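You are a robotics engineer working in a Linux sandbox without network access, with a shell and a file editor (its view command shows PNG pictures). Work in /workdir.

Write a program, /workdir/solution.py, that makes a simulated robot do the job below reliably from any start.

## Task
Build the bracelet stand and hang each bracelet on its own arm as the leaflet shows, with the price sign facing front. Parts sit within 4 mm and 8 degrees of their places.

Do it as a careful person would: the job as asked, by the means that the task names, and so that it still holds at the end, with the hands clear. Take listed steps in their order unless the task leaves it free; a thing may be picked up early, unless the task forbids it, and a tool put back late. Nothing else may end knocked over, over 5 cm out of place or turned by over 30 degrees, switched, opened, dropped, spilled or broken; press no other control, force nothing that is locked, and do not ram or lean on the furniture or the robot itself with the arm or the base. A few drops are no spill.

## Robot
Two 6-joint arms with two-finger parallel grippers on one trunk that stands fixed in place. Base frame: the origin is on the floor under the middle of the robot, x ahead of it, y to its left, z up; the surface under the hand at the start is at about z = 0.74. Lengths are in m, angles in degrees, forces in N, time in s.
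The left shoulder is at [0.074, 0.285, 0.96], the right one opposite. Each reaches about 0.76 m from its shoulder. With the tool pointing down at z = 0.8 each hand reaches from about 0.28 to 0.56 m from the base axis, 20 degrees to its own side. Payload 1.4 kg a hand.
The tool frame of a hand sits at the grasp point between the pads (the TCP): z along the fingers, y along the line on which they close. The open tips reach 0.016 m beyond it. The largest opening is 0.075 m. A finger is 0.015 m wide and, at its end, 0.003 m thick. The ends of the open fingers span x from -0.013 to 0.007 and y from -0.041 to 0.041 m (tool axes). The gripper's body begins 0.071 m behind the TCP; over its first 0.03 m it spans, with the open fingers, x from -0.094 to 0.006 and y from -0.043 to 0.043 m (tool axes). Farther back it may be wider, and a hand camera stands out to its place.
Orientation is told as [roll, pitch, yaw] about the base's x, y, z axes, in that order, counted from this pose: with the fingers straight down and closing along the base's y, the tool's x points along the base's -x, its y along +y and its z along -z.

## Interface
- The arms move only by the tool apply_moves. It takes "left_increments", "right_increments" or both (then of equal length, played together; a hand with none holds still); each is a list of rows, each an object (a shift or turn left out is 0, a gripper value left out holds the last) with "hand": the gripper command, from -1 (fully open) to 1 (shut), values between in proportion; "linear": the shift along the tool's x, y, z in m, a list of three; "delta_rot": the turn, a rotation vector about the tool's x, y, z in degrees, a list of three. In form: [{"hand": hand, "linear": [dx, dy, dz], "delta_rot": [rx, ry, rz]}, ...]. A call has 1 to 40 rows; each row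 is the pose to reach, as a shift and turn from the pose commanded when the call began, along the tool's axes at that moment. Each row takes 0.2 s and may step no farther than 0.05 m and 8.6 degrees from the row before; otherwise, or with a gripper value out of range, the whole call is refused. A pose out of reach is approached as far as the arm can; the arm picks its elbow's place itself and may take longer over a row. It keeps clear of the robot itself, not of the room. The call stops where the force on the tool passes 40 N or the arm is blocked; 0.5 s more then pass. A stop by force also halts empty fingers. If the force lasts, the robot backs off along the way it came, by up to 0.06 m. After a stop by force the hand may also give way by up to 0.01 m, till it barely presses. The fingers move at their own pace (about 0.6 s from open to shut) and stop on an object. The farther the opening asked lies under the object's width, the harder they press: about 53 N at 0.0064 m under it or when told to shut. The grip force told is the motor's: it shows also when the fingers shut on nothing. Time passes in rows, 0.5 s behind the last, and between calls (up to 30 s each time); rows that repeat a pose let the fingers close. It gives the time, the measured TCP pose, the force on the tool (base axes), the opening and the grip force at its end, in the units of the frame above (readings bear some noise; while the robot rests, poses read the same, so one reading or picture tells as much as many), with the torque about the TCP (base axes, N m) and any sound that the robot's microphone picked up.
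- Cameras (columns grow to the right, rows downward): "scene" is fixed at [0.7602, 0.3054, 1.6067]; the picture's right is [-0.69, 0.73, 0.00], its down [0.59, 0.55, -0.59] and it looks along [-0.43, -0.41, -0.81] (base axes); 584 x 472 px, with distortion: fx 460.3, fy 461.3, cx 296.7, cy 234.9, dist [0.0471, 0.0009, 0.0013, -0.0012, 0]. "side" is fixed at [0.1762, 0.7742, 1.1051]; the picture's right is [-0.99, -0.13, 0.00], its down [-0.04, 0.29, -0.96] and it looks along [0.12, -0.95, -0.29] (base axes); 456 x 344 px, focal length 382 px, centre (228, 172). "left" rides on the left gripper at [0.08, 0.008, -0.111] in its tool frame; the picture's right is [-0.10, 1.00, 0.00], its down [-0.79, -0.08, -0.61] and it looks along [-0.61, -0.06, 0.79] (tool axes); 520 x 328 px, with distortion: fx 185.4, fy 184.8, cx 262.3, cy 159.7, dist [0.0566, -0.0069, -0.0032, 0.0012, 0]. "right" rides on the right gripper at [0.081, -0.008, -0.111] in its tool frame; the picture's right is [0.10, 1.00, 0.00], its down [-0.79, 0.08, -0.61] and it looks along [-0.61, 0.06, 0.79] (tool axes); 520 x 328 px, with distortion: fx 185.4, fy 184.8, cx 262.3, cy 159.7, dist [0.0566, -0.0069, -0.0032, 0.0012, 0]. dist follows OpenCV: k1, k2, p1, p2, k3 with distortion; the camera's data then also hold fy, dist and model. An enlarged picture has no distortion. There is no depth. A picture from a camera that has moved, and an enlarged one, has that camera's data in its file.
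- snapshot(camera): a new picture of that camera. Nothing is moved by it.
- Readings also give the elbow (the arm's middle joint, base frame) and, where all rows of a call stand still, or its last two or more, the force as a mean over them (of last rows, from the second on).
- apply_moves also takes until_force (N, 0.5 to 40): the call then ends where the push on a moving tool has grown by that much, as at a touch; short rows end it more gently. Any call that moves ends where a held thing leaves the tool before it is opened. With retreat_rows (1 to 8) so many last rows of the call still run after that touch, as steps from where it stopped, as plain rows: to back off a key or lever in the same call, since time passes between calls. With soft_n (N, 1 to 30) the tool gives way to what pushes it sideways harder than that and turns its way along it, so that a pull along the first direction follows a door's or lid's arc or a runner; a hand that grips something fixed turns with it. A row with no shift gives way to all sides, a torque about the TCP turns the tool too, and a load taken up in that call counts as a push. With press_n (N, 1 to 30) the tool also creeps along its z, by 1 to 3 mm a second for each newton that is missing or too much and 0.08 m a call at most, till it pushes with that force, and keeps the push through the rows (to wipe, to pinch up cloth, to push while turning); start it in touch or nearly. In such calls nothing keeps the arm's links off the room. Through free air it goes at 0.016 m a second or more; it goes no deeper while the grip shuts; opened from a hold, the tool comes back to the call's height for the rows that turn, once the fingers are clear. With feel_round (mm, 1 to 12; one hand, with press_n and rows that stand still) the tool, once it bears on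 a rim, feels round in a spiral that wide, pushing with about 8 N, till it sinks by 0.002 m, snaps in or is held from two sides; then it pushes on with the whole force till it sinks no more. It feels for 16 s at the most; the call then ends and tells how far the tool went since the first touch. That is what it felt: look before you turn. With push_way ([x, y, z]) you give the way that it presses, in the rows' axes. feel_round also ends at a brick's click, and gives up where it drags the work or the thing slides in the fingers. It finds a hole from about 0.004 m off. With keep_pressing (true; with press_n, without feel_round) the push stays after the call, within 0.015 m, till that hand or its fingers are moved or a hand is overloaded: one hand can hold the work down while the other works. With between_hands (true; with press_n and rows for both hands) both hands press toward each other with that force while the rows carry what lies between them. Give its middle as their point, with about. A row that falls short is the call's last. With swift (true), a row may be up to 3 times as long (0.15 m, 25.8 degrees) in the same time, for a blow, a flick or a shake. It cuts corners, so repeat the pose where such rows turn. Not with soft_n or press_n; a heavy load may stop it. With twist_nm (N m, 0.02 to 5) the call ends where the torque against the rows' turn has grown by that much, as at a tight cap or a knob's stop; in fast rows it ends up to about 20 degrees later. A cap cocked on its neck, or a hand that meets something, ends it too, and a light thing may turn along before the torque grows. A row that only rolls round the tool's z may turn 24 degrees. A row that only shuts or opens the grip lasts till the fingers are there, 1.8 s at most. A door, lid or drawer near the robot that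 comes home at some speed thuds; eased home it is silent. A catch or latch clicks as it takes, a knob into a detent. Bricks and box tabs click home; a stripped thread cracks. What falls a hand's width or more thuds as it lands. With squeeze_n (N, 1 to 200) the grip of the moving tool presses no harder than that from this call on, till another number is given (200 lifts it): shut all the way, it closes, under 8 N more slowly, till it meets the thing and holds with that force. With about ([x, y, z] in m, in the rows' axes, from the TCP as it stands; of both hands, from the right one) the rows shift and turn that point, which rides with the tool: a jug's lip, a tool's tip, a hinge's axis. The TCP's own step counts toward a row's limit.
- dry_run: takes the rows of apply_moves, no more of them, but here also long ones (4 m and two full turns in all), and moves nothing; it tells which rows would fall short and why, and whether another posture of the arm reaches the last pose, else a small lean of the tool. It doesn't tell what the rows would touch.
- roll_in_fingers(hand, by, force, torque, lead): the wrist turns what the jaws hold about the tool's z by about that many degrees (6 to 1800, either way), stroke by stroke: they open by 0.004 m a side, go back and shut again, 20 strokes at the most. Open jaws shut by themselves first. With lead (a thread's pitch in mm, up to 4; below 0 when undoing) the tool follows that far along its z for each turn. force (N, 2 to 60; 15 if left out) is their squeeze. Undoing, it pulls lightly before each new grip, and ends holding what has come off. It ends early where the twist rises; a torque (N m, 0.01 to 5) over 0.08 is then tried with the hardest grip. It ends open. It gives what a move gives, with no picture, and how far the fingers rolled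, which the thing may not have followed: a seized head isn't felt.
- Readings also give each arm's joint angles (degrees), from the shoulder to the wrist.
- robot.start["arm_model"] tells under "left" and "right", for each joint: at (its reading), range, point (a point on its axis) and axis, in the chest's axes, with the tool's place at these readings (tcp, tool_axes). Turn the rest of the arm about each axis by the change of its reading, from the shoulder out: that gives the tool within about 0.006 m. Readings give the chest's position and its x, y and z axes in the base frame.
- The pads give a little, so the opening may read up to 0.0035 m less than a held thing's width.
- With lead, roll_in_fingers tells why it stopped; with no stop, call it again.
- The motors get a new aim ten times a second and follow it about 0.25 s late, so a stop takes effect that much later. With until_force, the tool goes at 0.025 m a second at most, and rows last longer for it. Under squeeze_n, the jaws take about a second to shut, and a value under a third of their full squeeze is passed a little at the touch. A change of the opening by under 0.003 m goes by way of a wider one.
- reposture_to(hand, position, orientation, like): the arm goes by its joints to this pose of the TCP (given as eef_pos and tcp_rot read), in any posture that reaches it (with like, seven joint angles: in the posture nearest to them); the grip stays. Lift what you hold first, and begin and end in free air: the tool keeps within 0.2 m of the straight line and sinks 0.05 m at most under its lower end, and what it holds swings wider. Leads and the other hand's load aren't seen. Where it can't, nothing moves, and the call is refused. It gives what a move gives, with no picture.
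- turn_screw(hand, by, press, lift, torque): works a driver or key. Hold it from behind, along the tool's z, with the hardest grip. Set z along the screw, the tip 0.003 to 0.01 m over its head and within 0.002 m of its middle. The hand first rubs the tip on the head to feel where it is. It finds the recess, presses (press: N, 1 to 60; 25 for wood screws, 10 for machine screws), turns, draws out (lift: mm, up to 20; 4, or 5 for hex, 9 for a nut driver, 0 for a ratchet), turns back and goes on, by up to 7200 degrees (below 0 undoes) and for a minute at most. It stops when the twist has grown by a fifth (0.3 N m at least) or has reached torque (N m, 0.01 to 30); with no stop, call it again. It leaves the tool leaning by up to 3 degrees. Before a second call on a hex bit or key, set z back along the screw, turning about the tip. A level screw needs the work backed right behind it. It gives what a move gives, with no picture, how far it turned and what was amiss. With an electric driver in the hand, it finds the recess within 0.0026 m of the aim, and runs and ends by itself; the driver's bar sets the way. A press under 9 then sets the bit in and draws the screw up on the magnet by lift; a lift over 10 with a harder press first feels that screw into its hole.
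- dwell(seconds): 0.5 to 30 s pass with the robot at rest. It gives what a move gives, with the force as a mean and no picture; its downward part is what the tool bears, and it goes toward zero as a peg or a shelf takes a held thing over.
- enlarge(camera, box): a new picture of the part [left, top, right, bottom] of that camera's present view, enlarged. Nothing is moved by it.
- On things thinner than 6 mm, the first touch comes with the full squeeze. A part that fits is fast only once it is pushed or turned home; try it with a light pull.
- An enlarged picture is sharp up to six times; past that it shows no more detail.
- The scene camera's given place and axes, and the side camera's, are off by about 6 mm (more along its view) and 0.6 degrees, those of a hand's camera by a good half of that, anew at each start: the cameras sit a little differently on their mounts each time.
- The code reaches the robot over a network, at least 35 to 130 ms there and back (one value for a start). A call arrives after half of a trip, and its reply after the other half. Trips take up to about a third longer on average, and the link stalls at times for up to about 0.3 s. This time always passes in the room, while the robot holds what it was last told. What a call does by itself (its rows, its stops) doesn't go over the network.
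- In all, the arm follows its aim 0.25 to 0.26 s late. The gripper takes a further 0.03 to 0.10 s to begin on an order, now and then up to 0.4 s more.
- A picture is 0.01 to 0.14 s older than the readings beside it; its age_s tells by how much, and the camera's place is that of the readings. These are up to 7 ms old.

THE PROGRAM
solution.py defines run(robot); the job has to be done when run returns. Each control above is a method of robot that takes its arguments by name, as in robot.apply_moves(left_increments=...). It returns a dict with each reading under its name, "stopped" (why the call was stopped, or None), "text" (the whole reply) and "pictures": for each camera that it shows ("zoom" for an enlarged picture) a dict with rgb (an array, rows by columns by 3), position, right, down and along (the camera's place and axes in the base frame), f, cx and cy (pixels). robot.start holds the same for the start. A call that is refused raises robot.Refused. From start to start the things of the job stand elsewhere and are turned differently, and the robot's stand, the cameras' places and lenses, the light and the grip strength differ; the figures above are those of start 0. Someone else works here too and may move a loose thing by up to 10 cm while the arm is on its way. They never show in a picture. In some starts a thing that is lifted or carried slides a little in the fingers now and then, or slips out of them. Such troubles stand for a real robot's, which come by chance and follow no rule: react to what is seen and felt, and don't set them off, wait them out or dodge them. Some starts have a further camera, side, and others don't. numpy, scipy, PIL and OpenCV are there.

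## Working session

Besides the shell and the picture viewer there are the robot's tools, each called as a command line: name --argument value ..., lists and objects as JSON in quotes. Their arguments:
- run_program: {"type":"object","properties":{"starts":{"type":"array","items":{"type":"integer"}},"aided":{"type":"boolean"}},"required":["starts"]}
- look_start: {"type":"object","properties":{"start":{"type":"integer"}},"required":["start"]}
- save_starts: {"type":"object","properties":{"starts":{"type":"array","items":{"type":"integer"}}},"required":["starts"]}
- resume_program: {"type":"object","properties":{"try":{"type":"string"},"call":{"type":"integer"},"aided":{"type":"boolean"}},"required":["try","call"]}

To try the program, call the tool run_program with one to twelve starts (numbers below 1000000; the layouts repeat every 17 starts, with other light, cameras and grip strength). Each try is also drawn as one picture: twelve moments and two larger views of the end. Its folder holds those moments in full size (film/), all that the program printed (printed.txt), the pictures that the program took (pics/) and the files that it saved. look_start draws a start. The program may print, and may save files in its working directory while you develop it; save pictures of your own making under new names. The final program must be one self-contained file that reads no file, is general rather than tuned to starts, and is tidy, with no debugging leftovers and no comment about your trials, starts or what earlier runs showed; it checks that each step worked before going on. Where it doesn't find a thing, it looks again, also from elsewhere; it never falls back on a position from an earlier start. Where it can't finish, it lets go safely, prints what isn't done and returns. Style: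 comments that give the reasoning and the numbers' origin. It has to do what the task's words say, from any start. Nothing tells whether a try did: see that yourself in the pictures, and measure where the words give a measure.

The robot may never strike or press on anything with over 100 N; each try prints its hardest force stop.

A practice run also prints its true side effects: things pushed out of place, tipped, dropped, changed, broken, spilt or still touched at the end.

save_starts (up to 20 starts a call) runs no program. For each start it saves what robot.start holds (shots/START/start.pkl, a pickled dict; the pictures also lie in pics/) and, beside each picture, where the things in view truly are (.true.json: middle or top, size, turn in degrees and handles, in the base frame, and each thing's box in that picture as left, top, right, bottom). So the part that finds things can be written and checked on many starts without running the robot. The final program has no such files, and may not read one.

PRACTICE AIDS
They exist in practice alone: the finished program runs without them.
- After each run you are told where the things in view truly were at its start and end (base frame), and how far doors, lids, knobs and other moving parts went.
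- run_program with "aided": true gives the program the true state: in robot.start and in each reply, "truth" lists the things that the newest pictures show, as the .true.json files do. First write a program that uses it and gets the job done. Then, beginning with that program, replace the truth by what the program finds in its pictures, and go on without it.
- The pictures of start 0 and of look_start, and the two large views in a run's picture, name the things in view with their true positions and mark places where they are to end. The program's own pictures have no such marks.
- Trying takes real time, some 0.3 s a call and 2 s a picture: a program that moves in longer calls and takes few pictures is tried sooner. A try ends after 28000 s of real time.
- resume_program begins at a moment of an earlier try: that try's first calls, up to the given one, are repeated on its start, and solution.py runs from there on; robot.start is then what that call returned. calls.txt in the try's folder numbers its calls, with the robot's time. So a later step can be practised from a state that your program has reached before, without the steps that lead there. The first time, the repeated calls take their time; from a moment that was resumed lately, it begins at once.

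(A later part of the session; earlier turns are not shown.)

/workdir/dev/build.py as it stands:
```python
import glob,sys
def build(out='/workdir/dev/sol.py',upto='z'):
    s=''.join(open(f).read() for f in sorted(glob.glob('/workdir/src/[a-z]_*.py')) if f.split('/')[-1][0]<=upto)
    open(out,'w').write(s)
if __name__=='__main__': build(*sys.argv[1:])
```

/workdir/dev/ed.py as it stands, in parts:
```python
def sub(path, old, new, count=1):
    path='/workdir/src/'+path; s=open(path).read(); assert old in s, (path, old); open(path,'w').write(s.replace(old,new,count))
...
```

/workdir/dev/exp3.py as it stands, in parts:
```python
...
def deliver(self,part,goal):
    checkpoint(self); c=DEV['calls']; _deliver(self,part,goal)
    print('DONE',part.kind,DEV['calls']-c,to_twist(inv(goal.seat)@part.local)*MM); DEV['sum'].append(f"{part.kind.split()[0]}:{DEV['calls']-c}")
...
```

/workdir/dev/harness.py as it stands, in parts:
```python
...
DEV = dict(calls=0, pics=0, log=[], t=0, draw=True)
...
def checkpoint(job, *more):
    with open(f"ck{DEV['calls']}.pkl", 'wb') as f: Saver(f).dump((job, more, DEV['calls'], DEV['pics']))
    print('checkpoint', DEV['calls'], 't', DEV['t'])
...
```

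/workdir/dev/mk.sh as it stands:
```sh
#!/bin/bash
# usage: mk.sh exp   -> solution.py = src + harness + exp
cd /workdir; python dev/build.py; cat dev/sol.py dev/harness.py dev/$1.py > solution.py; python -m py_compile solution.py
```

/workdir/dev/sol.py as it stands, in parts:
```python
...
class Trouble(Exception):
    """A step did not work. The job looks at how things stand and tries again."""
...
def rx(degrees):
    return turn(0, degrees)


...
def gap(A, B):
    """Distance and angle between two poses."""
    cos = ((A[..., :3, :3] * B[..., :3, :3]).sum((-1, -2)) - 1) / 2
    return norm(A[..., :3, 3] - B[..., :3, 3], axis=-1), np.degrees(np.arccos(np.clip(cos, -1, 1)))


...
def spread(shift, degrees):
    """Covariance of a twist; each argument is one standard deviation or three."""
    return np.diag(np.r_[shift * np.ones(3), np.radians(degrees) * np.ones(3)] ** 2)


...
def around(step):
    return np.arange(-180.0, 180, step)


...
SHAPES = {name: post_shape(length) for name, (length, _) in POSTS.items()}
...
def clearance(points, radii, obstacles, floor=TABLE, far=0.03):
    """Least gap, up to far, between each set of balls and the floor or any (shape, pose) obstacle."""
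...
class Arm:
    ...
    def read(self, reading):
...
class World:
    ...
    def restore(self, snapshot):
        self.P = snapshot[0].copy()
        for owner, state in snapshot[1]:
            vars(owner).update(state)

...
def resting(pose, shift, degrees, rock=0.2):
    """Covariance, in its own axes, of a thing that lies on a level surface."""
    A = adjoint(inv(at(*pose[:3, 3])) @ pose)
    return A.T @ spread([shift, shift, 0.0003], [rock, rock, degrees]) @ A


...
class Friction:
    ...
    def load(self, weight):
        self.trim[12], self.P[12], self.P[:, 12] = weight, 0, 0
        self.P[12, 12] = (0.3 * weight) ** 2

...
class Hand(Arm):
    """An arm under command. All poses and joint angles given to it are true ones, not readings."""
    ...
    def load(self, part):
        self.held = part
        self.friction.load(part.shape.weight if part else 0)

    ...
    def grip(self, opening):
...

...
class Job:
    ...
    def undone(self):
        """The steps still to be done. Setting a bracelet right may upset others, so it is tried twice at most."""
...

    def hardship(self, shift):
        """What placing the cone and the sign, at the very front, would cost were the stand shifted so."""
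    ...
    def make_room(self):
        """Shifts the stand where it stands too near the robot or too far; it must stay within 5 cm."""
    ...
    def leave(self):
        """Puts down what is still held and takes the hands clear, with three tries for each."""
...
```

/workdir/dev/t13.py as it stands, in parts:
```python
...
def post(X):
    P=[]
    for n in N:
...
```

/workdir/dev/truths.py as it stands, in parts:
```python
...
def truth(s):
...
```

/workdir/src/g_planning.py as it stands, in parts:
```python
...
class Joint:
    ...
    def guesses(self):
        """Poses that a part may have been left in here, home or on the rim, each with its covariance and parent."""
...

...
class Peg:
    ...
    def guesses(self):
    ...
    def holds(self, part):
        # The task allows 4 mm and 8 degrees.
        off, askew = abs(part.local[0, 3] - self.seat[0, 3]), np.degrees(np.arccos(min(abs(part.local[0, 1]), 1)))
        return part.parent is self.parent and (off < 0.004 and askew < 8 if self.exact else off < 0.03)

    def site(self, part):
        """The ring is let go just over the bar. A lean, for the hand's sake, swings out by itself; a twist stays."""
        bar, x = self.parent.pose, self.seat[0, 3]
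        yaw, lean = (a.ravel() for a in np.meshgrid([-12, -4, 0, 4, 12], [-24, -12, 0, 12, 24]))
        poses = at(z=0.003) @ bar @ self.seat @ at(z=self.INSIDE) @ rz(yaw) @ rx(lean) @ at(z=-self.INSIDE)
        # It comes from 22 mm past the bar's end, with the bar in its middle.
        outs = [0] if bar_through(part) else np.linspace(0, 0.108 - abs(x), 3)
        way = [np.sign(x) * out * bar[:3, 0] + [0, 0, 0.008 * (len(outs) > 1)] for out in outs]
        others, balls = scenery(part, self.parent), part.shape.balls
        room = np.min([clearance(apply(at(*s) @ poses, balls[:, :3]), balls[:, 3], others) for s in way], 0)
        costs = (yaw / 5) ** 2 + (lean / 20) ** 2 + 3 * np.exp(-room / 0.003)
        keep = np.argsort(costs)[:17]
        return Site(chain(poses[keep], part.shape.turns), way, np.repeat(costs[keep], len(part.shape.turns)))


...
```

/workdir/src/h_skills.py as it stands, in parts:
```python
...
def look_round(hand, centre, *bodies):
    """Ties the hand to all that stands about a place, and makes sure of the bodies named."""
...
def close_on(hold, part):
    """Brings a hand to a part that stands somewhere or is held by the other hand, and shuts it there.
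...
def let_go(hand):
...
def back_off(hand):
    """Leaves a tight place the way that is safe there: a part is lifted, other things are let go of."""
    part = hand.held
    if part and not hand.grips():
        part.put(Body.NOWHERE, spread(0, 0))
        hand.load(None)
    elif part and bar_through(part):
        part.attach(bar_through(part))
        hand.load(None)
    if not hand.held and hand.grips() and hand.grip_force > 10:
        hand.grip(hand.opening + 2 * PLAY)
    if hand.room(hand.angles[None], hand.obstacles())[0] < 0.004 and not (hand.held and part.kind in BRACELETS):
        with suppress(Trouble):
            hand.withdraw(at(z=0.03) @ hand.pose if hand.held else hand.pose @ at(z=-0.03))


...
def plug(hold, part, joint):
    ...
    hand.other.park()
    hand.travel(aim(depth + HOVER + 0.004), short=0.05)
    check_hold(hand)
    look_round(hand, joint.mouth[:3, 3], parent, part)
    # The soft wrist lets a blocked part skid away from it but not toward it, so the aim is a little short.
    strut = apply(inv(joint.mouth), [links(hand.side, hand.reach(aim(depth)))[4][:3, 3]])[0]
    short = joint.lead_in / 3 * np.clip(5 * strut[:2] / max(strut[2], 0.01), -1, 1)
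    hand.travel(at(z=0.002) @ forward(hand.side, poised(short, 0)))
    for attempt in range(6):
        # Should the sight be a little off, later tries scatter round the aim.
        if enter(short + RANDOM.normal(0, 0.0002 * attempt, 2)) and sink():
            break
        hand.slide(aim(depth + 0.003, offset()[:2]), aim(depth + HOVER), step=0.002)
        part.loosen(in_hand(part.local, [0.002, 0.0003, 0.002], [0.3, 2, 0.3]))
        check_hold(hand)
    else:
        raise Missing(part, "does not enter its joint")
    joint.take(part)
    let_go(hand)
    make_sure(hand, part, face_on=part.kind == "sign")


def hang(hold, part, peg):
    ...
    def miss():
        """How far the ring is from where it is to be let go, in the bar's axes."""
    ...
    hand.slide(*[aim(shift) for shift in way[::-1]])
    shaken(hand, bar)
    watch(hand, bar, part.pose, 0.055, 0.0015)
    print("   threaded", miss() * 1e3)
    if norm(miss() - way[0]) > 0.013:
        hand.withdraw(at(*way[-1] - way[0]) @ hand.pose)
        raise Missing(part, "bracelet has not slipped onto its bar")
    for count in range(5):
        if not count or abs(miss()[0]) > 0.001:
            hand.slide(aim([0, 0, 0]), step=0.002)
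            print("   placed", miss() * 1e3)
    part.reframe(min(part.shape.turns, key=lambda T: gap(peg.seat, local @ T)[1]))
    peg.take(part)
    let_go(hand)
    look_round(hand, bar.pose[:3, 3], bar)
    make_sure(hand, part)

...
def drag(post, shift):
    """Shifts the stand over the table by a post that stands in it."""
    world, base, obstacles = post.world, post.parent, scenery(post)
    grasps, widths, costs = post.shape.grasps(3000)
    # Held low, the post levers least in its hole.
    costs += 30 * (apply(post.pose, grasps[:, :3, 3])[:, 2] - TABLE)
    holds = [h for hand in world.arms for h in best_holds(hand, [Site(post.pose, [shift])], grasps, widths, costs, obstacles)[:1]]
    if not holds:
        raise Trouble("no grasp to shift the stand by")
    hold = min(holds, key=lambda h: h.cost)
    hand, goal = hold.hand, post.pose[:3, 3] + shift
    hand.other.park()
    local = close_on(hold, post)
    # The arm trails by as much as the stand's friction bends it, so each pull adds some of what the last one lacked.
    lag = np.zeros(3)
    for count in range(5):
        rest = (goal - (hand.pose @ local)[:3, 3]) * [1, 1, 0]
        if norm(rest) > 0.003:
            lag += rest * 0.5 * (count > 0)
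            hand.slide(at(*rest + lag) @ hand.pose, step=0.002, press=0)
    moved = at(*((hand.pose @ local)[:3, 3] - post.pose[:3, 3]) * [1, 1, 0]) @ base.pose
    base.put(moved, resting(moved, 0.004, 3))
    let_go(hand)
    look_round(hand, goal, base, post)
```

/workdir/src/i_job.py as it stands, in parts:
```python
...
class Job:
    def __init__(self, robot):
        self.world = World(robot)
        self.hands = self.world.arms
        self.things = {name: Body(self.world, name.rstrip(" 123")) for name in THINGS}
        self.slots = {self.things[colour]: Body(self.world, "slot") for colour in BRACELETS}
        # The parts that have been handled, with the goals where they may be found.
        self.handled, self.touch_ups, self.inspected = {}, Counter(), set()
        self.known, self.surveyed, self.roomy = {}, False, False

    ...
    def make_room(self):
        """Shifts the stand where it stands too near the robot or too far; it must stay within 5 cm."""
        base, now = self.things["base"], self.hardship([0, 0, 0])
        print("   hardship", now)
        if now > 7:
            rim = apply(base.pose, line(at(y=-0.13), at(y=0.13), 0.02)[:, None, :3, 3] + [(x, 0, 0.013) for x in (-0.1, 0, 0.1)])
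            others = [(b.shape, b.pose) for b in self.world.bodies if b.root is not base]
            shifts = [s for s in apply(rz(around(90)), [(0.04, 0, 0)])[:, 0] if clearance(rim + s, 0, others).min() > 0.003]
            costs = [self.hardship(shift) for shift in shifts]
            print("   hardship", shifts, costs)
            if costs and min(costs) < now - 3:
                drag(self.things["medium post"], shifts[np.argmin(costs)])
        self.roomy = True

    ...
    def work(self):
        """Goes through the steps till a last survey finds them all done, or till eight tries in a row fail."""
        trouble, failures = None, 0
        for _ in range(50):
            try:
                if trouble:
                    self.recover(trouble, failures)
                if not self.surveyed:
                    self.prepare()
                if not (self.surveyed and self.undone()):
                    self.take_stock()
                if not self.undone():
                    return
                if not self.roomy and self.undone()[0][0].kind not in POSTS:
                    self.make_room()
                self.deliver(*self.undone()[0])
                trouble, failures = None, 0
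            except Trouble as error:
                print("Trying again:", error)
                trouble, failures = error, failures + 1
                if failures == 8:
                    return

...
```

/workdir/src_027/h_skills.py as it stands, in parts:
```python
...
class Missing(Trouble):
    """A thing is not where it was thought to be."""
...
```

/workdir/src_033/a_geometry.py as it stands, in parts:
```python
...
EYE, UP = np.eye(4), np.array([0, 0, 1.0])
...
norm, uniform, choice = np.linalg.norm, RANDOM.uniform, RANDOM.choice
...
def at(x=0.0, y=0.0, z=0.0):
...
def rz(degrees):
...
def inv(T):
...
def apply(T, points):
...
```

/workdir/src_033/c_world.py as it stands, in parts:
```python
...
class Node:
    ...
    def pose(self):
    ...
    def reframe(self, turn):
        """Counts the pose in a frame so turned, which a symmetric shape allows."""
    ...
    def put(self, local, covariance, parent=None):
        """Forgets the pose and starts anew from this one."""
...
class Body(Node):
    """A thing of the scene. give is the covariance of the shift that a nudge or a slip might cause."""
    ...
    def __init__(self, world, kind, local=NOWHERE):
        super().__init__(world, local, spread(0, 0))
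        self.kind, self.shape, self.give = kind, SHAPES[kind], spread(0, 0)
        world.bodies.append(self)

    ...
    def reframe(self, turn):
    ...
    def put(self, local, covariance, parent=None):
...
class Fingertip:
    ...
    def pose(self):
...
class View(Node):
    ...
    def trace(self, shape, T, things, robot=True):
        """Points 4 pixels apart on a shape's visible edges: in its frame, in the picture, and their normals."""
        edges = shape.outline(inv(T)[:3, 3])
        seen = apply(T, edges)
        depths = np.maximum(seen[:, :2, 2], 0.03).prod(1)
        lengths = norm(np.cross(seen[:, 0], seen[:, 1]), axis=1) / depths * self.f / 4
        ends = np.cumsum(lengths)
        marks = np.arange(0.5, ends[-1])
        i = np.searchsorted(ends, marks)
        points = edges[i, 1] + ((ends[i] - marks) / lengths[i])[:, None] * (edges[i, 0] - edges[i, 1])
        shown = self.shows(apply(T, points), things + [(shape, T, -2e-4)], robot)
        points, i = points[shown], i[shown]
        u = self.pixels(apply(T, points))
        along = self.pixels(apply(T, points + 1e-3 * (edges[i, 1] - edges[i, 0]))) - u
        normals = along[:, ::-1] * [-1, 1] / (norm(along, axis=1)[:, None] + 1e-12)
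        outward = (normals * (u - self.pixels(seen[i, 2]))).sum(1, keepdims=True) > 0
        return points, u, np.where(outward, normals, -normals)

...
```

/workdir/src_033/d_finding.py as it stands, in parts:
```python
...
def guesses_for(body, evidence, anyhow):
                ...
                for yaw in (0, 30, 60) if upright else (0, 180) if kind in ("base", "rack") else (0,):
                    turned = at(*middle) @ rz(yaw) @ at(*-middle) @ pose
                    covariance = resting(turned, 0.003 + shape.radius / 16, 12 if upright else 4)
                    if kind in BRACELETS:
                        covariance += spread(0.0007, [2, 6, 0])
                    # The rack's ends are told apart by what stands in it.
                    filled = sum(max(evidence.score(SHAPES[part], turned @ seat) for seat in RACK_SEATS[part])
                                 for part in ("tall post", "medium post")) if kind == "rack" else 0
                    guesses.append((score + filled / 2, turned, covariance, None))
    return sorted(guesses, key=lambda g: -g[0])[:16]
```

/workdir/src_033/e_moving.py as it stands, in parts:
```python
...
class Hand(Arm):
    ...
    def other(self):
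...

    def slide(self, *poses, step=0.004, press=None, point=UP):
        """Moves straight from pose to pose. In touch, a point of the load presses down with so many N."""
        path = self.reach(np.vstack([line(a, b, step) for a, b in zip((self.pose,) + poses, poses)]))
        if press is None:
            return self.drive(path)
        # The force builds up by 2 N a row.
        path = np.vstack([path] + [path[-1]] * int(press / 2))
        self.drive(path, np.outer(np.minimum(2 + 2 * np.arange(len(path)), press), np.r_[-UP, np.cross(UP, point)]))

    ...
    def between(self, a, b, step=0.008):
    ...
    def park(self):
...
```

```bash
cd /workdir; cat > /tmp/e2.py <<'E'
import sys; sys.path.insert(0,'dev')
from ed import sub, between
sub('c_world.py','marks = np.arange(0.5, ends[-1])','marks = np.arange(0.5, lengths.sum())')
sub('e_moving.py','''    def slide(self, *poses, step=0.004, press=None, point=UP):
        """Moves straight from pose to pose. In touch, a point of the load presses down with so many N."""''','''    def slide(self, *poses, step=0.004, press=None, point=UP, way=-UP):
        """Moves straight from pose to pose. In touch, a point of the load presses one way with so many N."""''')
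sub('e_moving.py','np.r_[-UP, np.cross(UP, point)]','np.r_[way, np.cross(point, way)]')
between('h_skills.py','''    hand, goal = hold.hand, post.pose[:3, 3] + shift''',None,'''    hand, way = hold.hand, shift / norm(shift)
    hand.other.park()
    close_on(hold, post)
    start, before = hand.pose, base.pose
    # The soft arm would trail by 5 mm for each newton of the stand's friction, so it is told to pull as well.
    with suppress(Trouble):
        for newtons in range(3, 9):
            if (hand.pose - start)[:3, 3] @ way < norm(shift) - 0.005:
                hand.slide(at(*shift) @ start, step=0.002, press=newtons, point=start[:3, 3], way=way)
    turn = hand.pose @ inv(start)
    moved = at(*hand.pose[:2, 3]) @ rz(np.degrees(np.arctan2(turn[1, 0], turn[0, 0]))) @ at(*-start[:2, 3]) @ before
    base.put(moved, resting(moved, 0.005, 4))
    let_go(hand)
    look_round(hand, post.pose[:3, 3], base, post)
''')
sub('i_job.py','''        self.known, self.surveyed, self.roomy = {}, False, False''','''        self.known, self.surveyed, self.roomy, self.home = {}, False, False, None''')
sub('i_job.py','''        print("   hardship", now)
''','''        self.home = base.pose if self.home is None else self.home
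        print("   hardship", now)
''')
sub('i_job.py','''            shifts = [s for s in apply(rz(around(90)), [(0.04, 0, 0)])[:, 0] if clearance(rim + s, 0, others).min() > 0.003]''','''            shifts = apply(rz(around(90)), [(0.04, 0, 0)])[:, 0] + (self.home - base.pose)[:3, 3]
            shifts = [shift for shift in shifts if clearance(rim + shift, 0, others).min() > 0.003]''')
sub('i_job.py','''            except Trouble as error:
                print("Trying again:", error)''','''            # A fit or a plan that breaks down in its numbers is a failed try like any other.
            except (Trouble, ArithmeticError, LookupError, ValueError) as error:
                print("Trying again:", error)''')
E
python /tmp/e2.py; grep -n "class Trouble" -A12 src/a_geometry.py; grep -n "^def at\b\|^def at(" -A6 src/a_geometry.py; cat dev/pk.py; ls runs/034_start51/*.pkl; ls dev/exp*; cat dev/exp2.py | head -30
```

```text
31:class Trouble(Exception):
32-    """A step did not work. The job looks at how things stand and tries again."""
33-
34-
35-class Missing(Trouble):
36-    """A thing may not be where it was thought to be."""
37-
38-    def __init__(self, body, why="is not in its place"):
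39-        super().__init__(f"the {body.kind} {why}")
40-        self.body = body
41-
42-
43-# ---------------------------------------------------------------------------------------------- poses
46:def at(x=0.0, y=0.0, z=0.0):
47-    x, y, z = np.broadcast_arrays(x, y, z)
48-    T = np.empty(x.shape + (4, 4))
49-    T[...] = EYE
50-    T[..., 0, 3], T[..., 1, 3], T[..., 2, 3] = x, y, z
51-    return T
52-
import sys,io,zlib,pickle,glob,types
src=open('/workdir/dev/sol.py').read()+open('/workdir/dev/harness.py').read()
exec(compile(src,'sol','exec'),globals())
DEV['robot']=None
def load(run,n): return Loader(io.BytesIO(zlib.decompress(open(glob.glob(f'/workdir/runs/{run}*/dbg/{n:03d}.pk')[0],'rb').read()))).load()
def ck(run,n): return restore(glob.glob(f'/workdir/runs/{run}*/ck{n}.pkl')[0])
runs/034_start51/ck111.pkl
runs/034_start51/ck174.pkl
runs/034_start51/ck41.pkl
runs/034_start51/ck71.pkl
dev/exp1.py
dev/exp2.py
dev/exp3.py
dev/exp4.py
dev/exp5.py
dev/exp6.py
dev/exp7.py
dev/exp8.py
dev/exp9.py
def run(robot):
    DEV['robot']=robot
    job=Job(robot); W=job.world; h=W.arms[1]
    q0=np.array([25.,0,110,25,15,30])
    W.arms[0].park(); h.travel(forward(-1,q0))
    for k in range(14):
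        T=at(*uniform(-.02,.02,3))@forward(-1,q0); q=h.q.copy(); h.slide(T)
        print('slide miss',h.angles-inverse(-1,T),(h.pose-T)[:3,3]*1e3)
    print(h.leads)
    for k in range(10):
        c=np.array([1,1,1,1,1,1.])*(1 if k%4<2 else -1); q=h.q.copy(); t=time.time(); h.creep(c)
        lead=.75*np.ptp(h.leads,axis=0)/2
        print('creep',h.q-q,'tau',lead*7.6/abs(h.q-q),'%.1f'%(time.time()-t))
    q=h.q.copy();t=time.time(); W.call('dwell',seconds=20); print('dwell',h.q-q,time.time()-t)
    T=forward(-1,q0+3); 
    from scipy.spatial.transform import Rotation as R
    e=R.from_matrix((T@inv(DOWN))[:3,:3]).as_euler('xyz',degrees=True)
    t=time.time(); r=W.call('reposture_to',hand='right',position=T[:3,3].tolist(),orientation=e.tolist()); print('repost',q0+3-h.q,time.time()-t,r['t']); h.command=T
    for k in range(4):
        T=at(*uniform(-.02,.02,3))@forward(-1,q0); q=h.q.copy(); h.slide(T)
        print('slide miss',h.angles-inverse(-1,T),(h.pose-T)[:3,3]*1e3)
```

```bash
cd /workdir; cat dev/exp9.py; echo ----; cat dev/exp8.py | head -20; echo ---; cat dev/exp7.py | head -30
```

```text
def run(robot):
    DEV['robot']=robot
    W=World(robot); h=W.arms[1]; W.arms[0].park()
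    tot=[EYE]
    _l=Friction.learn
    def learn(self,*a):
        c=self.arm.command; _l(self,*a); tot[0]=self.arm.command@inv(c)@tot[0]
    Friction.learn=learn
    def moves(n):
        m=[]
        for k in range(n):
            T=tool(uniform(.3,.5),uniform(-.4,-.1),uniform(.98,1.05),uniform(-40,40),uniform(10,40))
            try: h.travel(T)
            except Trouble as e: print(e); continue
            T=at(*uniform(-.02,.02,3))@T; h.drive(h.between(h.angles,h.reach(T),.004)[1:]); m.append(norm((h.pose-T)[:3,3])*1e3)
        return np.array(m)
    print('warm',moves(6))
    for trial in range(6):
        rows=[dict(linear=[.004*k,.003*k,-.003*k],delta_rot=[0,.5*k,0]) for k in range(1,12)]
        r=robot.apply_moves(right_increments=rows,until_force=.5); h.read(r); print(r['stopped'])
        if not r['stopped']: h.command=h.command@from_twist(np.r_[rows[-1]['linear'],np.radians(rows[-1]['delta_rot'])]); continue
        h.resume(); sag=inverse(-1,h.command)-h.q; h.command=forward(-1,h.q)
        if trial%2:
            r=robot.reposture_to(hand='right',position=r['right_eef_pos'],orientation=r['right_tcp_rot']); q=h.q; h.read(r); print('repost',(h.q-q)*100,r['text'][-200:].split('\n')[-1])
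        C=h.command; tot[0]=EYE
        m=moves(6); print(trial,m,'joint offset x100',(inverse(-1,tot[0]@C)-inverse(-1,C))*100,'sag',sag*100)
----
def run(robot):
    DEV['robot']=robot; sys.stdout=Tee(); DEV['sum']=[]; DEV['t0']=time.time(); DEV['cap']=5000
    t=robot.start['t']
    job,=restore('/workdir/runs/027_start18/ck77.pkl' if t<200 else '/workdir/runs/027_start18/ck675.pkl' if t>1500 else '/workdir/runs/027_start17/ck359.pkl')[:1]
    part,joint=job.undone()[0]
    if part.parent not in job.hands: pick(plan(part,joint)[0],part)
    hold=plan(part,joint)[0]
    hand, parent, depth = hold.hand, joint.parent, joint.depth
    part.reframe(inv(hold.poses[-1]) @ joint.pose())
    half, askew = (0.04, 0.4) if part.kind == "sign" else (0.02, 1.0)
    aim=lambda height, shift=(0, 0), yaw=0: joint.pose(height) @ at(*shift) @ rz(yaw) @ inv(part.local)
    tip=lambda: (part.local @ joint.tip)[:3, 3]
    offset=lambda: apply(inv(joint.pose() @ joint.tip) @ hand.pose, [tip()])[0]
    poised=lambda shift, askew: hand.poised(aim(depth - joint.lead_in, shift), tip(), HOVER + joint.lead_in, askew)
    def wiggle(middle,r,f,deep):
        height=min(offset()[2],depth)-deep
        poses=np.array([aim(height, middle + r * rz(a)[:2, 0], 2 * askew * rz(a)[1, 0]) for a in range(45, 720, 60)]+[aim(height, middle)])
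        F=-f*UP
        hand.drive(hand.reach(poses),np.tile(np.r_[F,np.cross(joint.mouth[:3,3],F)],(len(poses),1)))
    hand.other.park()
---
def run(robot):
    DEV['robot']=robot; sys.stdout=Tee()
    job=Job(robot); job.prepare(); W=job.world; rec=[]
    for h in job.hands:
        s=h.side; h.travel(tool(.33,.15*s,1.02,-20*s,10)); h.grip(.03)
        for k,(x,y,z,yaw,tilt) in enumerate([(.26,.1,.98,0,0),(.3,.1,.97,0,-20),(.33,.3,.93,0,-15),(.3,.2,.93,-60,10)]):
            try:
                h.travel(tool(x,y*s,z,yaw*s,tilt)); v=picture(W,h.name); pickle.dump((v.pose,v.f,v.centre,v.rgb),open(f'v{s}_{k}.pkl','wb')); W.remove(v)
            except Trouble as e: print(e)
        h.travel(tool(.33,.15*s,1.02,-20*s,10))
        obs=[(SHAPES['trunk'],EYE)]; n=0
        while n<220:
            mode=n%2
            B=tool(uniform(.12,.36),s*uniform(-.12,.5),uniform(.77,1.05 if mode else .92),uniform(-120,120),uniform(0,95))@rz(uniform(-120,120))
            qb=inverse(s,B)
            if headroom(qb)<3: continue
            P=arm_balls(s,qb,.03); rb=clearance(P[None],RADII,obs)[0]
            own=(cdist(P[6:],P[:4])-RADII[6:,None]-RADII[:4])[3:].min()
            if (P[:,2]-RADII).min()<.745: continue
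            if not (mode==0 and -.03<rb<.01 or mode==1 and rb>.02 and own<.03): continue
            A=at(.06,0,.06*(1-mode))@B; qa=inverse(s,A)
            if headroom(qa)<3: continue
            Q=np.linspace(h.q,qa,14)[1:]
            if clearance(arm_balls(s,Q,.03),RADII,obs).min()<.025: continue
            poses=np.vstack([forward(s,Q),[A@from_twist(to_twist(inv(A)@B)*t) for t in np.linspace(0,1,21)[1:]]])
            tw=[to_twist(inv(h.command)@p) for p in poses]
            try: r=robot.dry_run(**{h.name+'_increments':[{"linear":t[:3].tolist(),"delta_rot":np.degrees(t[3:]).tolist()} for t in tw]})
            except robot.Refused as e: print(e); n+=1; continue
            rec.append((s,poses,r['text'])); n+=1
        pickle.dump(rec,open('rec.pkl','wb')); h.park()
```

```bash
cd /workdir; cat dev/exp3.py > dev/exp10.py; cat >> dev/exp10.py <<'E'
def _run(robot):
    job,=restore('/workdir/runs/034_start51/ck111.pkl')[:1]; job.home=None
    job.deliver(*job.undone()[0]); checkpoint(job); job.make_room(); print(job.things['base'].pose, job.undone()[0][0].kind); print(job.hardship([0,0,0])); job.leave()
E
bash dev/mk.sh exp10
```

```text
(no output)
```

resume_program --try "034_start51" --call 111 --aided true

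```text
start 51: the program ran to its end; ended at 490 s after 70 calls; force stops 0; side effects: none; picture: runs/035_start51/film.png
truly, at the start (base frame, m): stand base middle [0.278, -0.158, 0.753], turned -104.0 degrees; short post middle [0.593, -0.492, 0.785], turned 150.0 degrees; linen bracelet bar middle [0.361, 0.088, 0.756], turned -60.0 degrees; medium post middle [0.394, -0.343, 0.818], turned -91.0 degrees; linen bracelet bar middle [0.381, 0.259, 0.756], turned -1.0 degrees; tall post middle [0.39, -0.483, 0.846], turned -91.0 degrees; linen bracelet bar middle [0.498, -0.082, 0.756], turned 93.0 degrees; red stone bracelet middle [0.231, -0.444, 0.786], turned -91.0 degrees; orange stone bracelet middle [0.228, 0.093, 0.786], turned -77.0 degrees; green stone bracelet middle [0.215, 0.146, 0.786], turned -77.0 degrees; black stone bracelet middle [0.232, -0.334, 0.786], turned -91.0 degrees; blue stone bracelet middle [0.232, -0.389, 0.786], turned -91.0 degrees; pink stone bracelet middle [0.241, 0.037, 0.786], turned -77.0 degrees; bracelet price sign middle [0.325, -0.372, 0.779], turned -91.0 degrees; ring cone middle [0.336, -0.548, 0.776], turned 177.0 degrees; bracelet holder middle [0.228, 0.091, 0.754], turned -77.0 degrees
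truly, at the end (base frame, m): stand base middle [0.315, -0.154, 0.753], turned -105.0 degrees; short post middle [0.271, -0.142, 0.793], turned -105.0 degrees; linen bracelet bar middle [0.361, 0.088, 0.756], turned -60.0 degrees; medium post middle [0.344, -0.161, 0.82], turned -104.0 degrees; linen bracelet bar middle [0.381, 0.259, 0.756], turned -1.0 degrees; tall post middle [0.416, -0.18, 0.848], turned -105.0 degrees; linen bracelet bar middle [0.498, -0.082, 0.756], turned 93.0 degrees; red stone bracelet middle [0.231, -0.444, 0.786], turned -91.0 degrees; orange stone bracelet middle [0.228, 0.093, 0.786], turned -77.0 degrees; green stone bracelet middle [0.215, 0.146, 0.786], turned -77.0 degrees; black stone bracelet middle [0.232, -0.334, 0.786], turned -91.0 degrees; blue stone bracelet middle [0.232, -0.389, 0.786], turned -91.0 degrees; pink stone bracelet middle [0.241, 0.037, 0.786], turned -77.0 degrees; bracelet price sign middle [0.325, -0.372, 0.779], turned -91.0 degrees; ring cone middle [0.336, -0.548, 0.776], turned 177.0 degrees; bracelet holder middle [0.232, -0.39, 0.754], turned -91.0 degrees
truth: BAD  bar [-116.9  204.1  -80. ] 18 BAD  bar [-116.9  129.1 -135. ] 18 BAD  bar [-116.9   54.1 -190. ] 18 BAD cone [320.1 231.3 -14. ] 0 BAD sign [253.  175.1  -2. ] 14 pin 346/28! blu 357/14! bla 182/14! gre 308/28! ora 289/28! red 358/14!
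short:47 | calls 180 cpu 25 real 196
```

```bash
cd /workdir; awk '/hardship/{f=1} f' runs/035_start51/log.txt | grep -v "TRUTH.*post" | cut -c1-190 | head -30
```

```text
   hardship 40
   hardship [array([-0., -0.,  0.]), array([0., 0., 0.]), array([0., 0., 0.])] [40, np.float64(3.380024140202216), 40]
drag c158 t394 cpu19 medium post
  p45 c162 left f191 medium post True 0.99/0.98/106 moved 5.1/0.8 +2/3
  p46 c164 left f266 medium post True 0.99/0.99/131 moved 5.5/0.6 +3/3
  slide c165 miss [ 0.6 -0.5  0.8] 0.2 deg Fz 1 w 38.4 
  p47 c166 left f246 medium post True 0.97/0.94/138 moved 0.9/0.2 +3/3
  slide c167 miss [-0.5 -0.3 -0. ] 0.2 deg Fz -0 w 38.4 
  TRUTH 169 stand base [ 9.  3.  0. -3.]
  slide c169 miss [-22.4  -0.6   0.4] 4.9 deg Fz 2 w 23.0 
  TRUTH 170 stand base [5. 0. 0. 0.]
  slide c170 miss [-18.6   0.    1. ] 4.3 deg Fz 0 w 23.0 
  slide c171 miss [-18.   -0.6   0.6] 4.3 deg Fz 1 w 23.0 
  TRUTH 172 stand base [10.  1.  0.  1.]
  slide c172 miss [-10.2   1.    0.5] 2.9 deg Fz 1 w 23.0 
  TRUTH 173 stand base [4. 0. 0. 0.]
  slide c173 miss [-6.9  0.9  0.5] 2.3 deg Fz 1 w 23.0 
  TRUTH 174 stand base [8. 0. 0. 1.]
  slide c174 miss [-2.8  1.   0.1] 1.4 deg Fz -0 w 23.0 
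  slide c176 miss [ 0.6 -0.6  0.6] 0.1 deg Fz -0 w 38.2 
  p48 c177 left f191 base True 0.97/0.80/192 moved 2.9/0.2; medium post True 0.99/0.98/99 moved 2.9/0.2 +2/2
[[-0.3  1.   0.   0.3]
 [-1.  -0.3  0.  -0.2]
 [ 0.  -0.   1.   0.7]
 [ 0.   0.   0.   1. ]] bar
4.169073982791169
  slide c178 miss [0.6 0.1 0.7] 0.1 deg Fz -0 w 38.2 
truth: BAD  bar [-116.9  204.1  -80. ] 18 BAD  bar [-116.9  129.1 -135. ] 18 BAD  bar [-116.9   54.1 -190. ] 18 BAD cone [320.1 231.3 -14. ] 0 BAD sign [253.  175.1  -2. ] 14 pin 346/28! blu
short:47 | calls 180 cpu 25 real 196
```

```bash
cd /workdir; sed -i 's/for newtons in range(3, 9):/for newtons in range(4, 13):/' src/h_skills.py; cat > dev/t53.py <<'E'
import json,glob,sys,re,numpy as np,collections
rows=collections.defaultdict(list)
for d in sorted(sum((glob.glob(f'/workdir/runs/{r}*') for r in sys.argv[1:]),[])):
    try: T=json.load(open(d+'/truth.json'))
    except: continue
    b=next(t for t in T if t['name']=='stand base'); a=np.radians(b['yaw']); ex=np.array([np.cos(a),np.sin(a),0])
    bars=[t for t in T if ' bar' in t['name']]; log=open(d+'/log.txt').read()
    for c in 'pink blue black green orange red'.split():
        t=next((t for t in T if t['name'].startswith(c)),None); m=re.findall(r'DONE %s \d+ \[(.*?)\]'%c,log)
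        if not t or len(m)!=1: continue
        B=min(bars,key=lambda u:abs(u['centre'][2]-t['centre'][2]-.012)); e=np.array(t['centre'])-B['centre']; v=np.array(m[-1].split(),float); s=np.sign(e@ex)
        seg=log[log.rindex('hang c',0,log.index('DONE '+c)):log.index('DONE '+c)]
        pl=np.array(re.findall(r'placed \[(.*?)\]',seg)[-1].split(),float); tw,le=map(float,re.search(r'twist (\S+) lean (\S+)',seg).groups())
        sk=re.findall(r'seek %s \S+ \[(.*?)\]'%c,log)[-1]
        h=re.match(r'hang c\d+ t\d+ cpu\d+ (\w+) cost \S+ at \[(.*?)\]',seg)
        rows[c].append((abs(e@ex)*1e3-52,s*pl[0],-s*v[1],le,tw,d[-2:],h[1],h[2]))
for c,r in rows.items():
    A=np.array([x[:3] for x in r]); print(c,len(r),'true %.1f±%.1f placed %.1f±%.1f after-true %.1f±%.1f'%(A[:,0].mean(),A[:,0].std(),A[:,1].mean(),A[:,1].std(),(A[:,2]-A[:,0]).mean(),(A[:,2]-A[:,0]).std()),'corr %.2f'%np.corrcoef(A[:,0],A[:,1])[0,1])
    for x in r:
        if abs(x[0])>2.4: print('    true %.1f placed %.1f after %.1f lean %.0f twist %.0f'%x[:5],*x[5:])
E
python dev/t53.py 033 034
```

```text
pink 20 true 0.6±1.0 placed -0.0±0.5 after-true 0.5±0.8 corr 0.33
blue 21 true 0.7±1.5 placed 0.1±0.5 after-true 0.3±0.8 corr 0.56
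    true -2.5 placed -0.4 after -1.3 lean -0 twist -0 55 right -10.4   0.1  41.2
    true 3.9 placed 0.9 after 4.0 lean -0 twist -0 60 right -2.7  0.1 42.8
    true 3.1 placed 0.6 after 1.0 lean 0 twist -0 61 right -4.6 -0.5 42.4
green 21 true 1.2±1.1 placed -0.1±0.5 after-true 0.1±0.6 corr 0.61
    true 2.9 placed 0.2 after 2.5 lean -0 twist 0 43 left -10.2  -0.1  37.6
    true 3.1 placed 0.6 after 3.2 lean -0 twist -0 50 left -11.4   0.6  39.2
    true 2.5 placed 0.8 after 2.0 lean -0 twist -0 56 left -7.8  1.  42.8
orange 20 true 0.0±0.8 placed -0.1±0.4 after-true 1.1±1.1 corr 0.52
red 21 true 0.7±1.4 placed 0.1±0.7 after-true -0.0±1.4 corr 0.60
    true 4.3 placed 0.5 after 3.7 lean 0 twist -0 58 right -7.   0.3 43.5
    true 3.2 placed 0.9 after 1.2 lean 0 twist 0 61 right -9.9 -2.3 42.5
black 19 true -0.1±0.8 placed 0.0±0.4 after-true 1.2±0.8 corr 0.53
```

```bash
cd /workdir; cat > /tmp/e3.py <<'E'
import sys; sys.path.insert(0,'dev')
from ed import sub, between
sub('c_world.py','''        self.kind, self.shape, self.give = kind, SHAPES[kind], spread(0, 0)''','''        self.kind, self.shape, self.give, self.fallen = kind, SHAPES[kind], spread(0, 0), False''')
sub('h_skills.py','''        part.put(Body.NOWHERE, spread(0, 0))
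        hand.load(None)''','''        part.put(Body.NOWHERE, spread(0, 0))
        part.fallen = True
        hand.load(None)''')
sub('h_skills.py','''    part.reframe(inv(hold.poses[-1]) @ joint.pose())
''','''    turn = inv(hold.poses[-1]) @ joint.pose()
    part.reframe(turn)
    # A bar that has fallen may have landed on any side, and its socket does not show from above.
    unsure = part.kind == "bar" and part.fallen
''')
sub('h_skills.py','''    for attempt in range(6):''','''    for attempt in range(2 if unsure else 6):''')
sub('h_skills.py','''    else:
        raise Missing(part, "does not enter its joint")''','''    else:
        if unsure:
            part.reframe(inv(turn) @ rx(90))
        raise Trouble(f"the {part.kind} does not enter its joint")''')
sub('h_skills.py','''        if not count or abs(miss()[0]) > 0.001:''','''        if not count or abs(miss()[0]) > 0.0007:''')
sub('g_planning.py','''        """The ring is let go just over the bar. A lean, for the hand's sake, swings out by itself; a twist stays."""
        bar, x = self.parent.pose, self.seat[0, 3]''','''        """The ring is let go just over the bar. A lean, for the hand's sake, swings out by itself; a twist stays."""
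        bar, x = self.parent.pose, self.seat[0, 3]
        # The bar dips under the ring by the play in its socket, so that the ring lands a little farther out.
        release = bar @ at(-0.0005 * np.sign(x), 0, 0.003) @ self.seat''')
sub('g_planning.py','poses = at(z=0.003) @ bar @ self.seat @ at(z=self.INSIDE)','poses = release @ at(z=self.INSIDE)')
sub('g_planning.py','''        # The task allows 4 mm and 8 degrees.
''','''        # The task allows 4 mm and 8 degrees; a little of that is left to the error of sight.
''')
sub('g_planning.py','off < 0.004 and askew < 8 if','off < 0.0035 and askew < 7.5 if')
sub('d_finding.py','''                    guesses.append((score + filled / 2, turned, covariance, None))
''','''                    guesses.append((score + filled / 2, turned, covariance, None))
                    if body.fallen:
                        # It may also lean on something.
                        guesses.append((score - 0.05, at(z=0.008) @ turned, covariance + spread(0.008, 8), None))
''')
E
python /tmp/e3.py; cat dev/exp3.py > dev/exp11.py; cat >> dev/exp11.py <<'E'
START=int(os.getcwd().split('start')[-1])
# start: (kind dropped, share of the way, roll, steps kept)
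INJ={71:('bar',.3,90,'tall'),72:('bar',.75,0,'tall'),73:('bar',.5,-90,'tall'),76:('tall post',.3,0,'tall'),77:('short post',.8,0,'short'),78:('medium post',.6,0,'medium'),
     80:('cone',.3,0,'cone'),81:('cone',.9,0,'cone'),82:('pink',.3,0,'tall'),84:('blue',.8,0,'tall')}[START]
_steps=Job.steps
def steps(self):
    S=_steps(self); k=INJ[0]
    if 'post' in k or k=='cone': return [s for s in S if s[0].kind==k]
    return [s for s in S if s[0].kind=='tall post' or s[0].kind=='bar' and s[1].parent.kind=='tall post' or s[0].kind==k!='bar']
Job.steps=steps; Job.make_room=lambda self: None
_travel=Hand.travel
def travel(self,pose,*a,**k):
    if self.held and self.held.kind==INJ[0] and not DEV.get('dropped') and k.get('short'):
        DEV['dropped']=True; d=gap(self.pose,pose)[0]
        _travel(self,pose,short=max(d*(1-INJ[1]),.03))
        if INJ[2]:
            P=self.held.pose
            for z in (0.03,0.06,0.1):
              for s in (1,-1):
                try: _travel(self,at(z=z)@P@rx(s*INJ[2]*.85)@inv(self.held.local)); break
                except Trouble as e: print('no roll',e)
              else: continue
              break
        print('DROP at',self.held.pose[:3,3]*1e3,self.held.pose[:3,2]); self.grip(.06); self.grip(0); self.grip(0)
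        raise Trouble('the held thing left the tool')
    return _travel(self,pose,*a,**k)
Hand.travel=travel
DEV['cap']=600
def verdict(robot): return ''
E
bash dev/mk.sh exp11; export OMP_NUM_THREADS=1; timeout 500 python dev/fake.py 5 2>&1 | tail -3
```

```text
5 take_over:bar | undone 0 calls 209 dry 1 t 765 cpu 26
```

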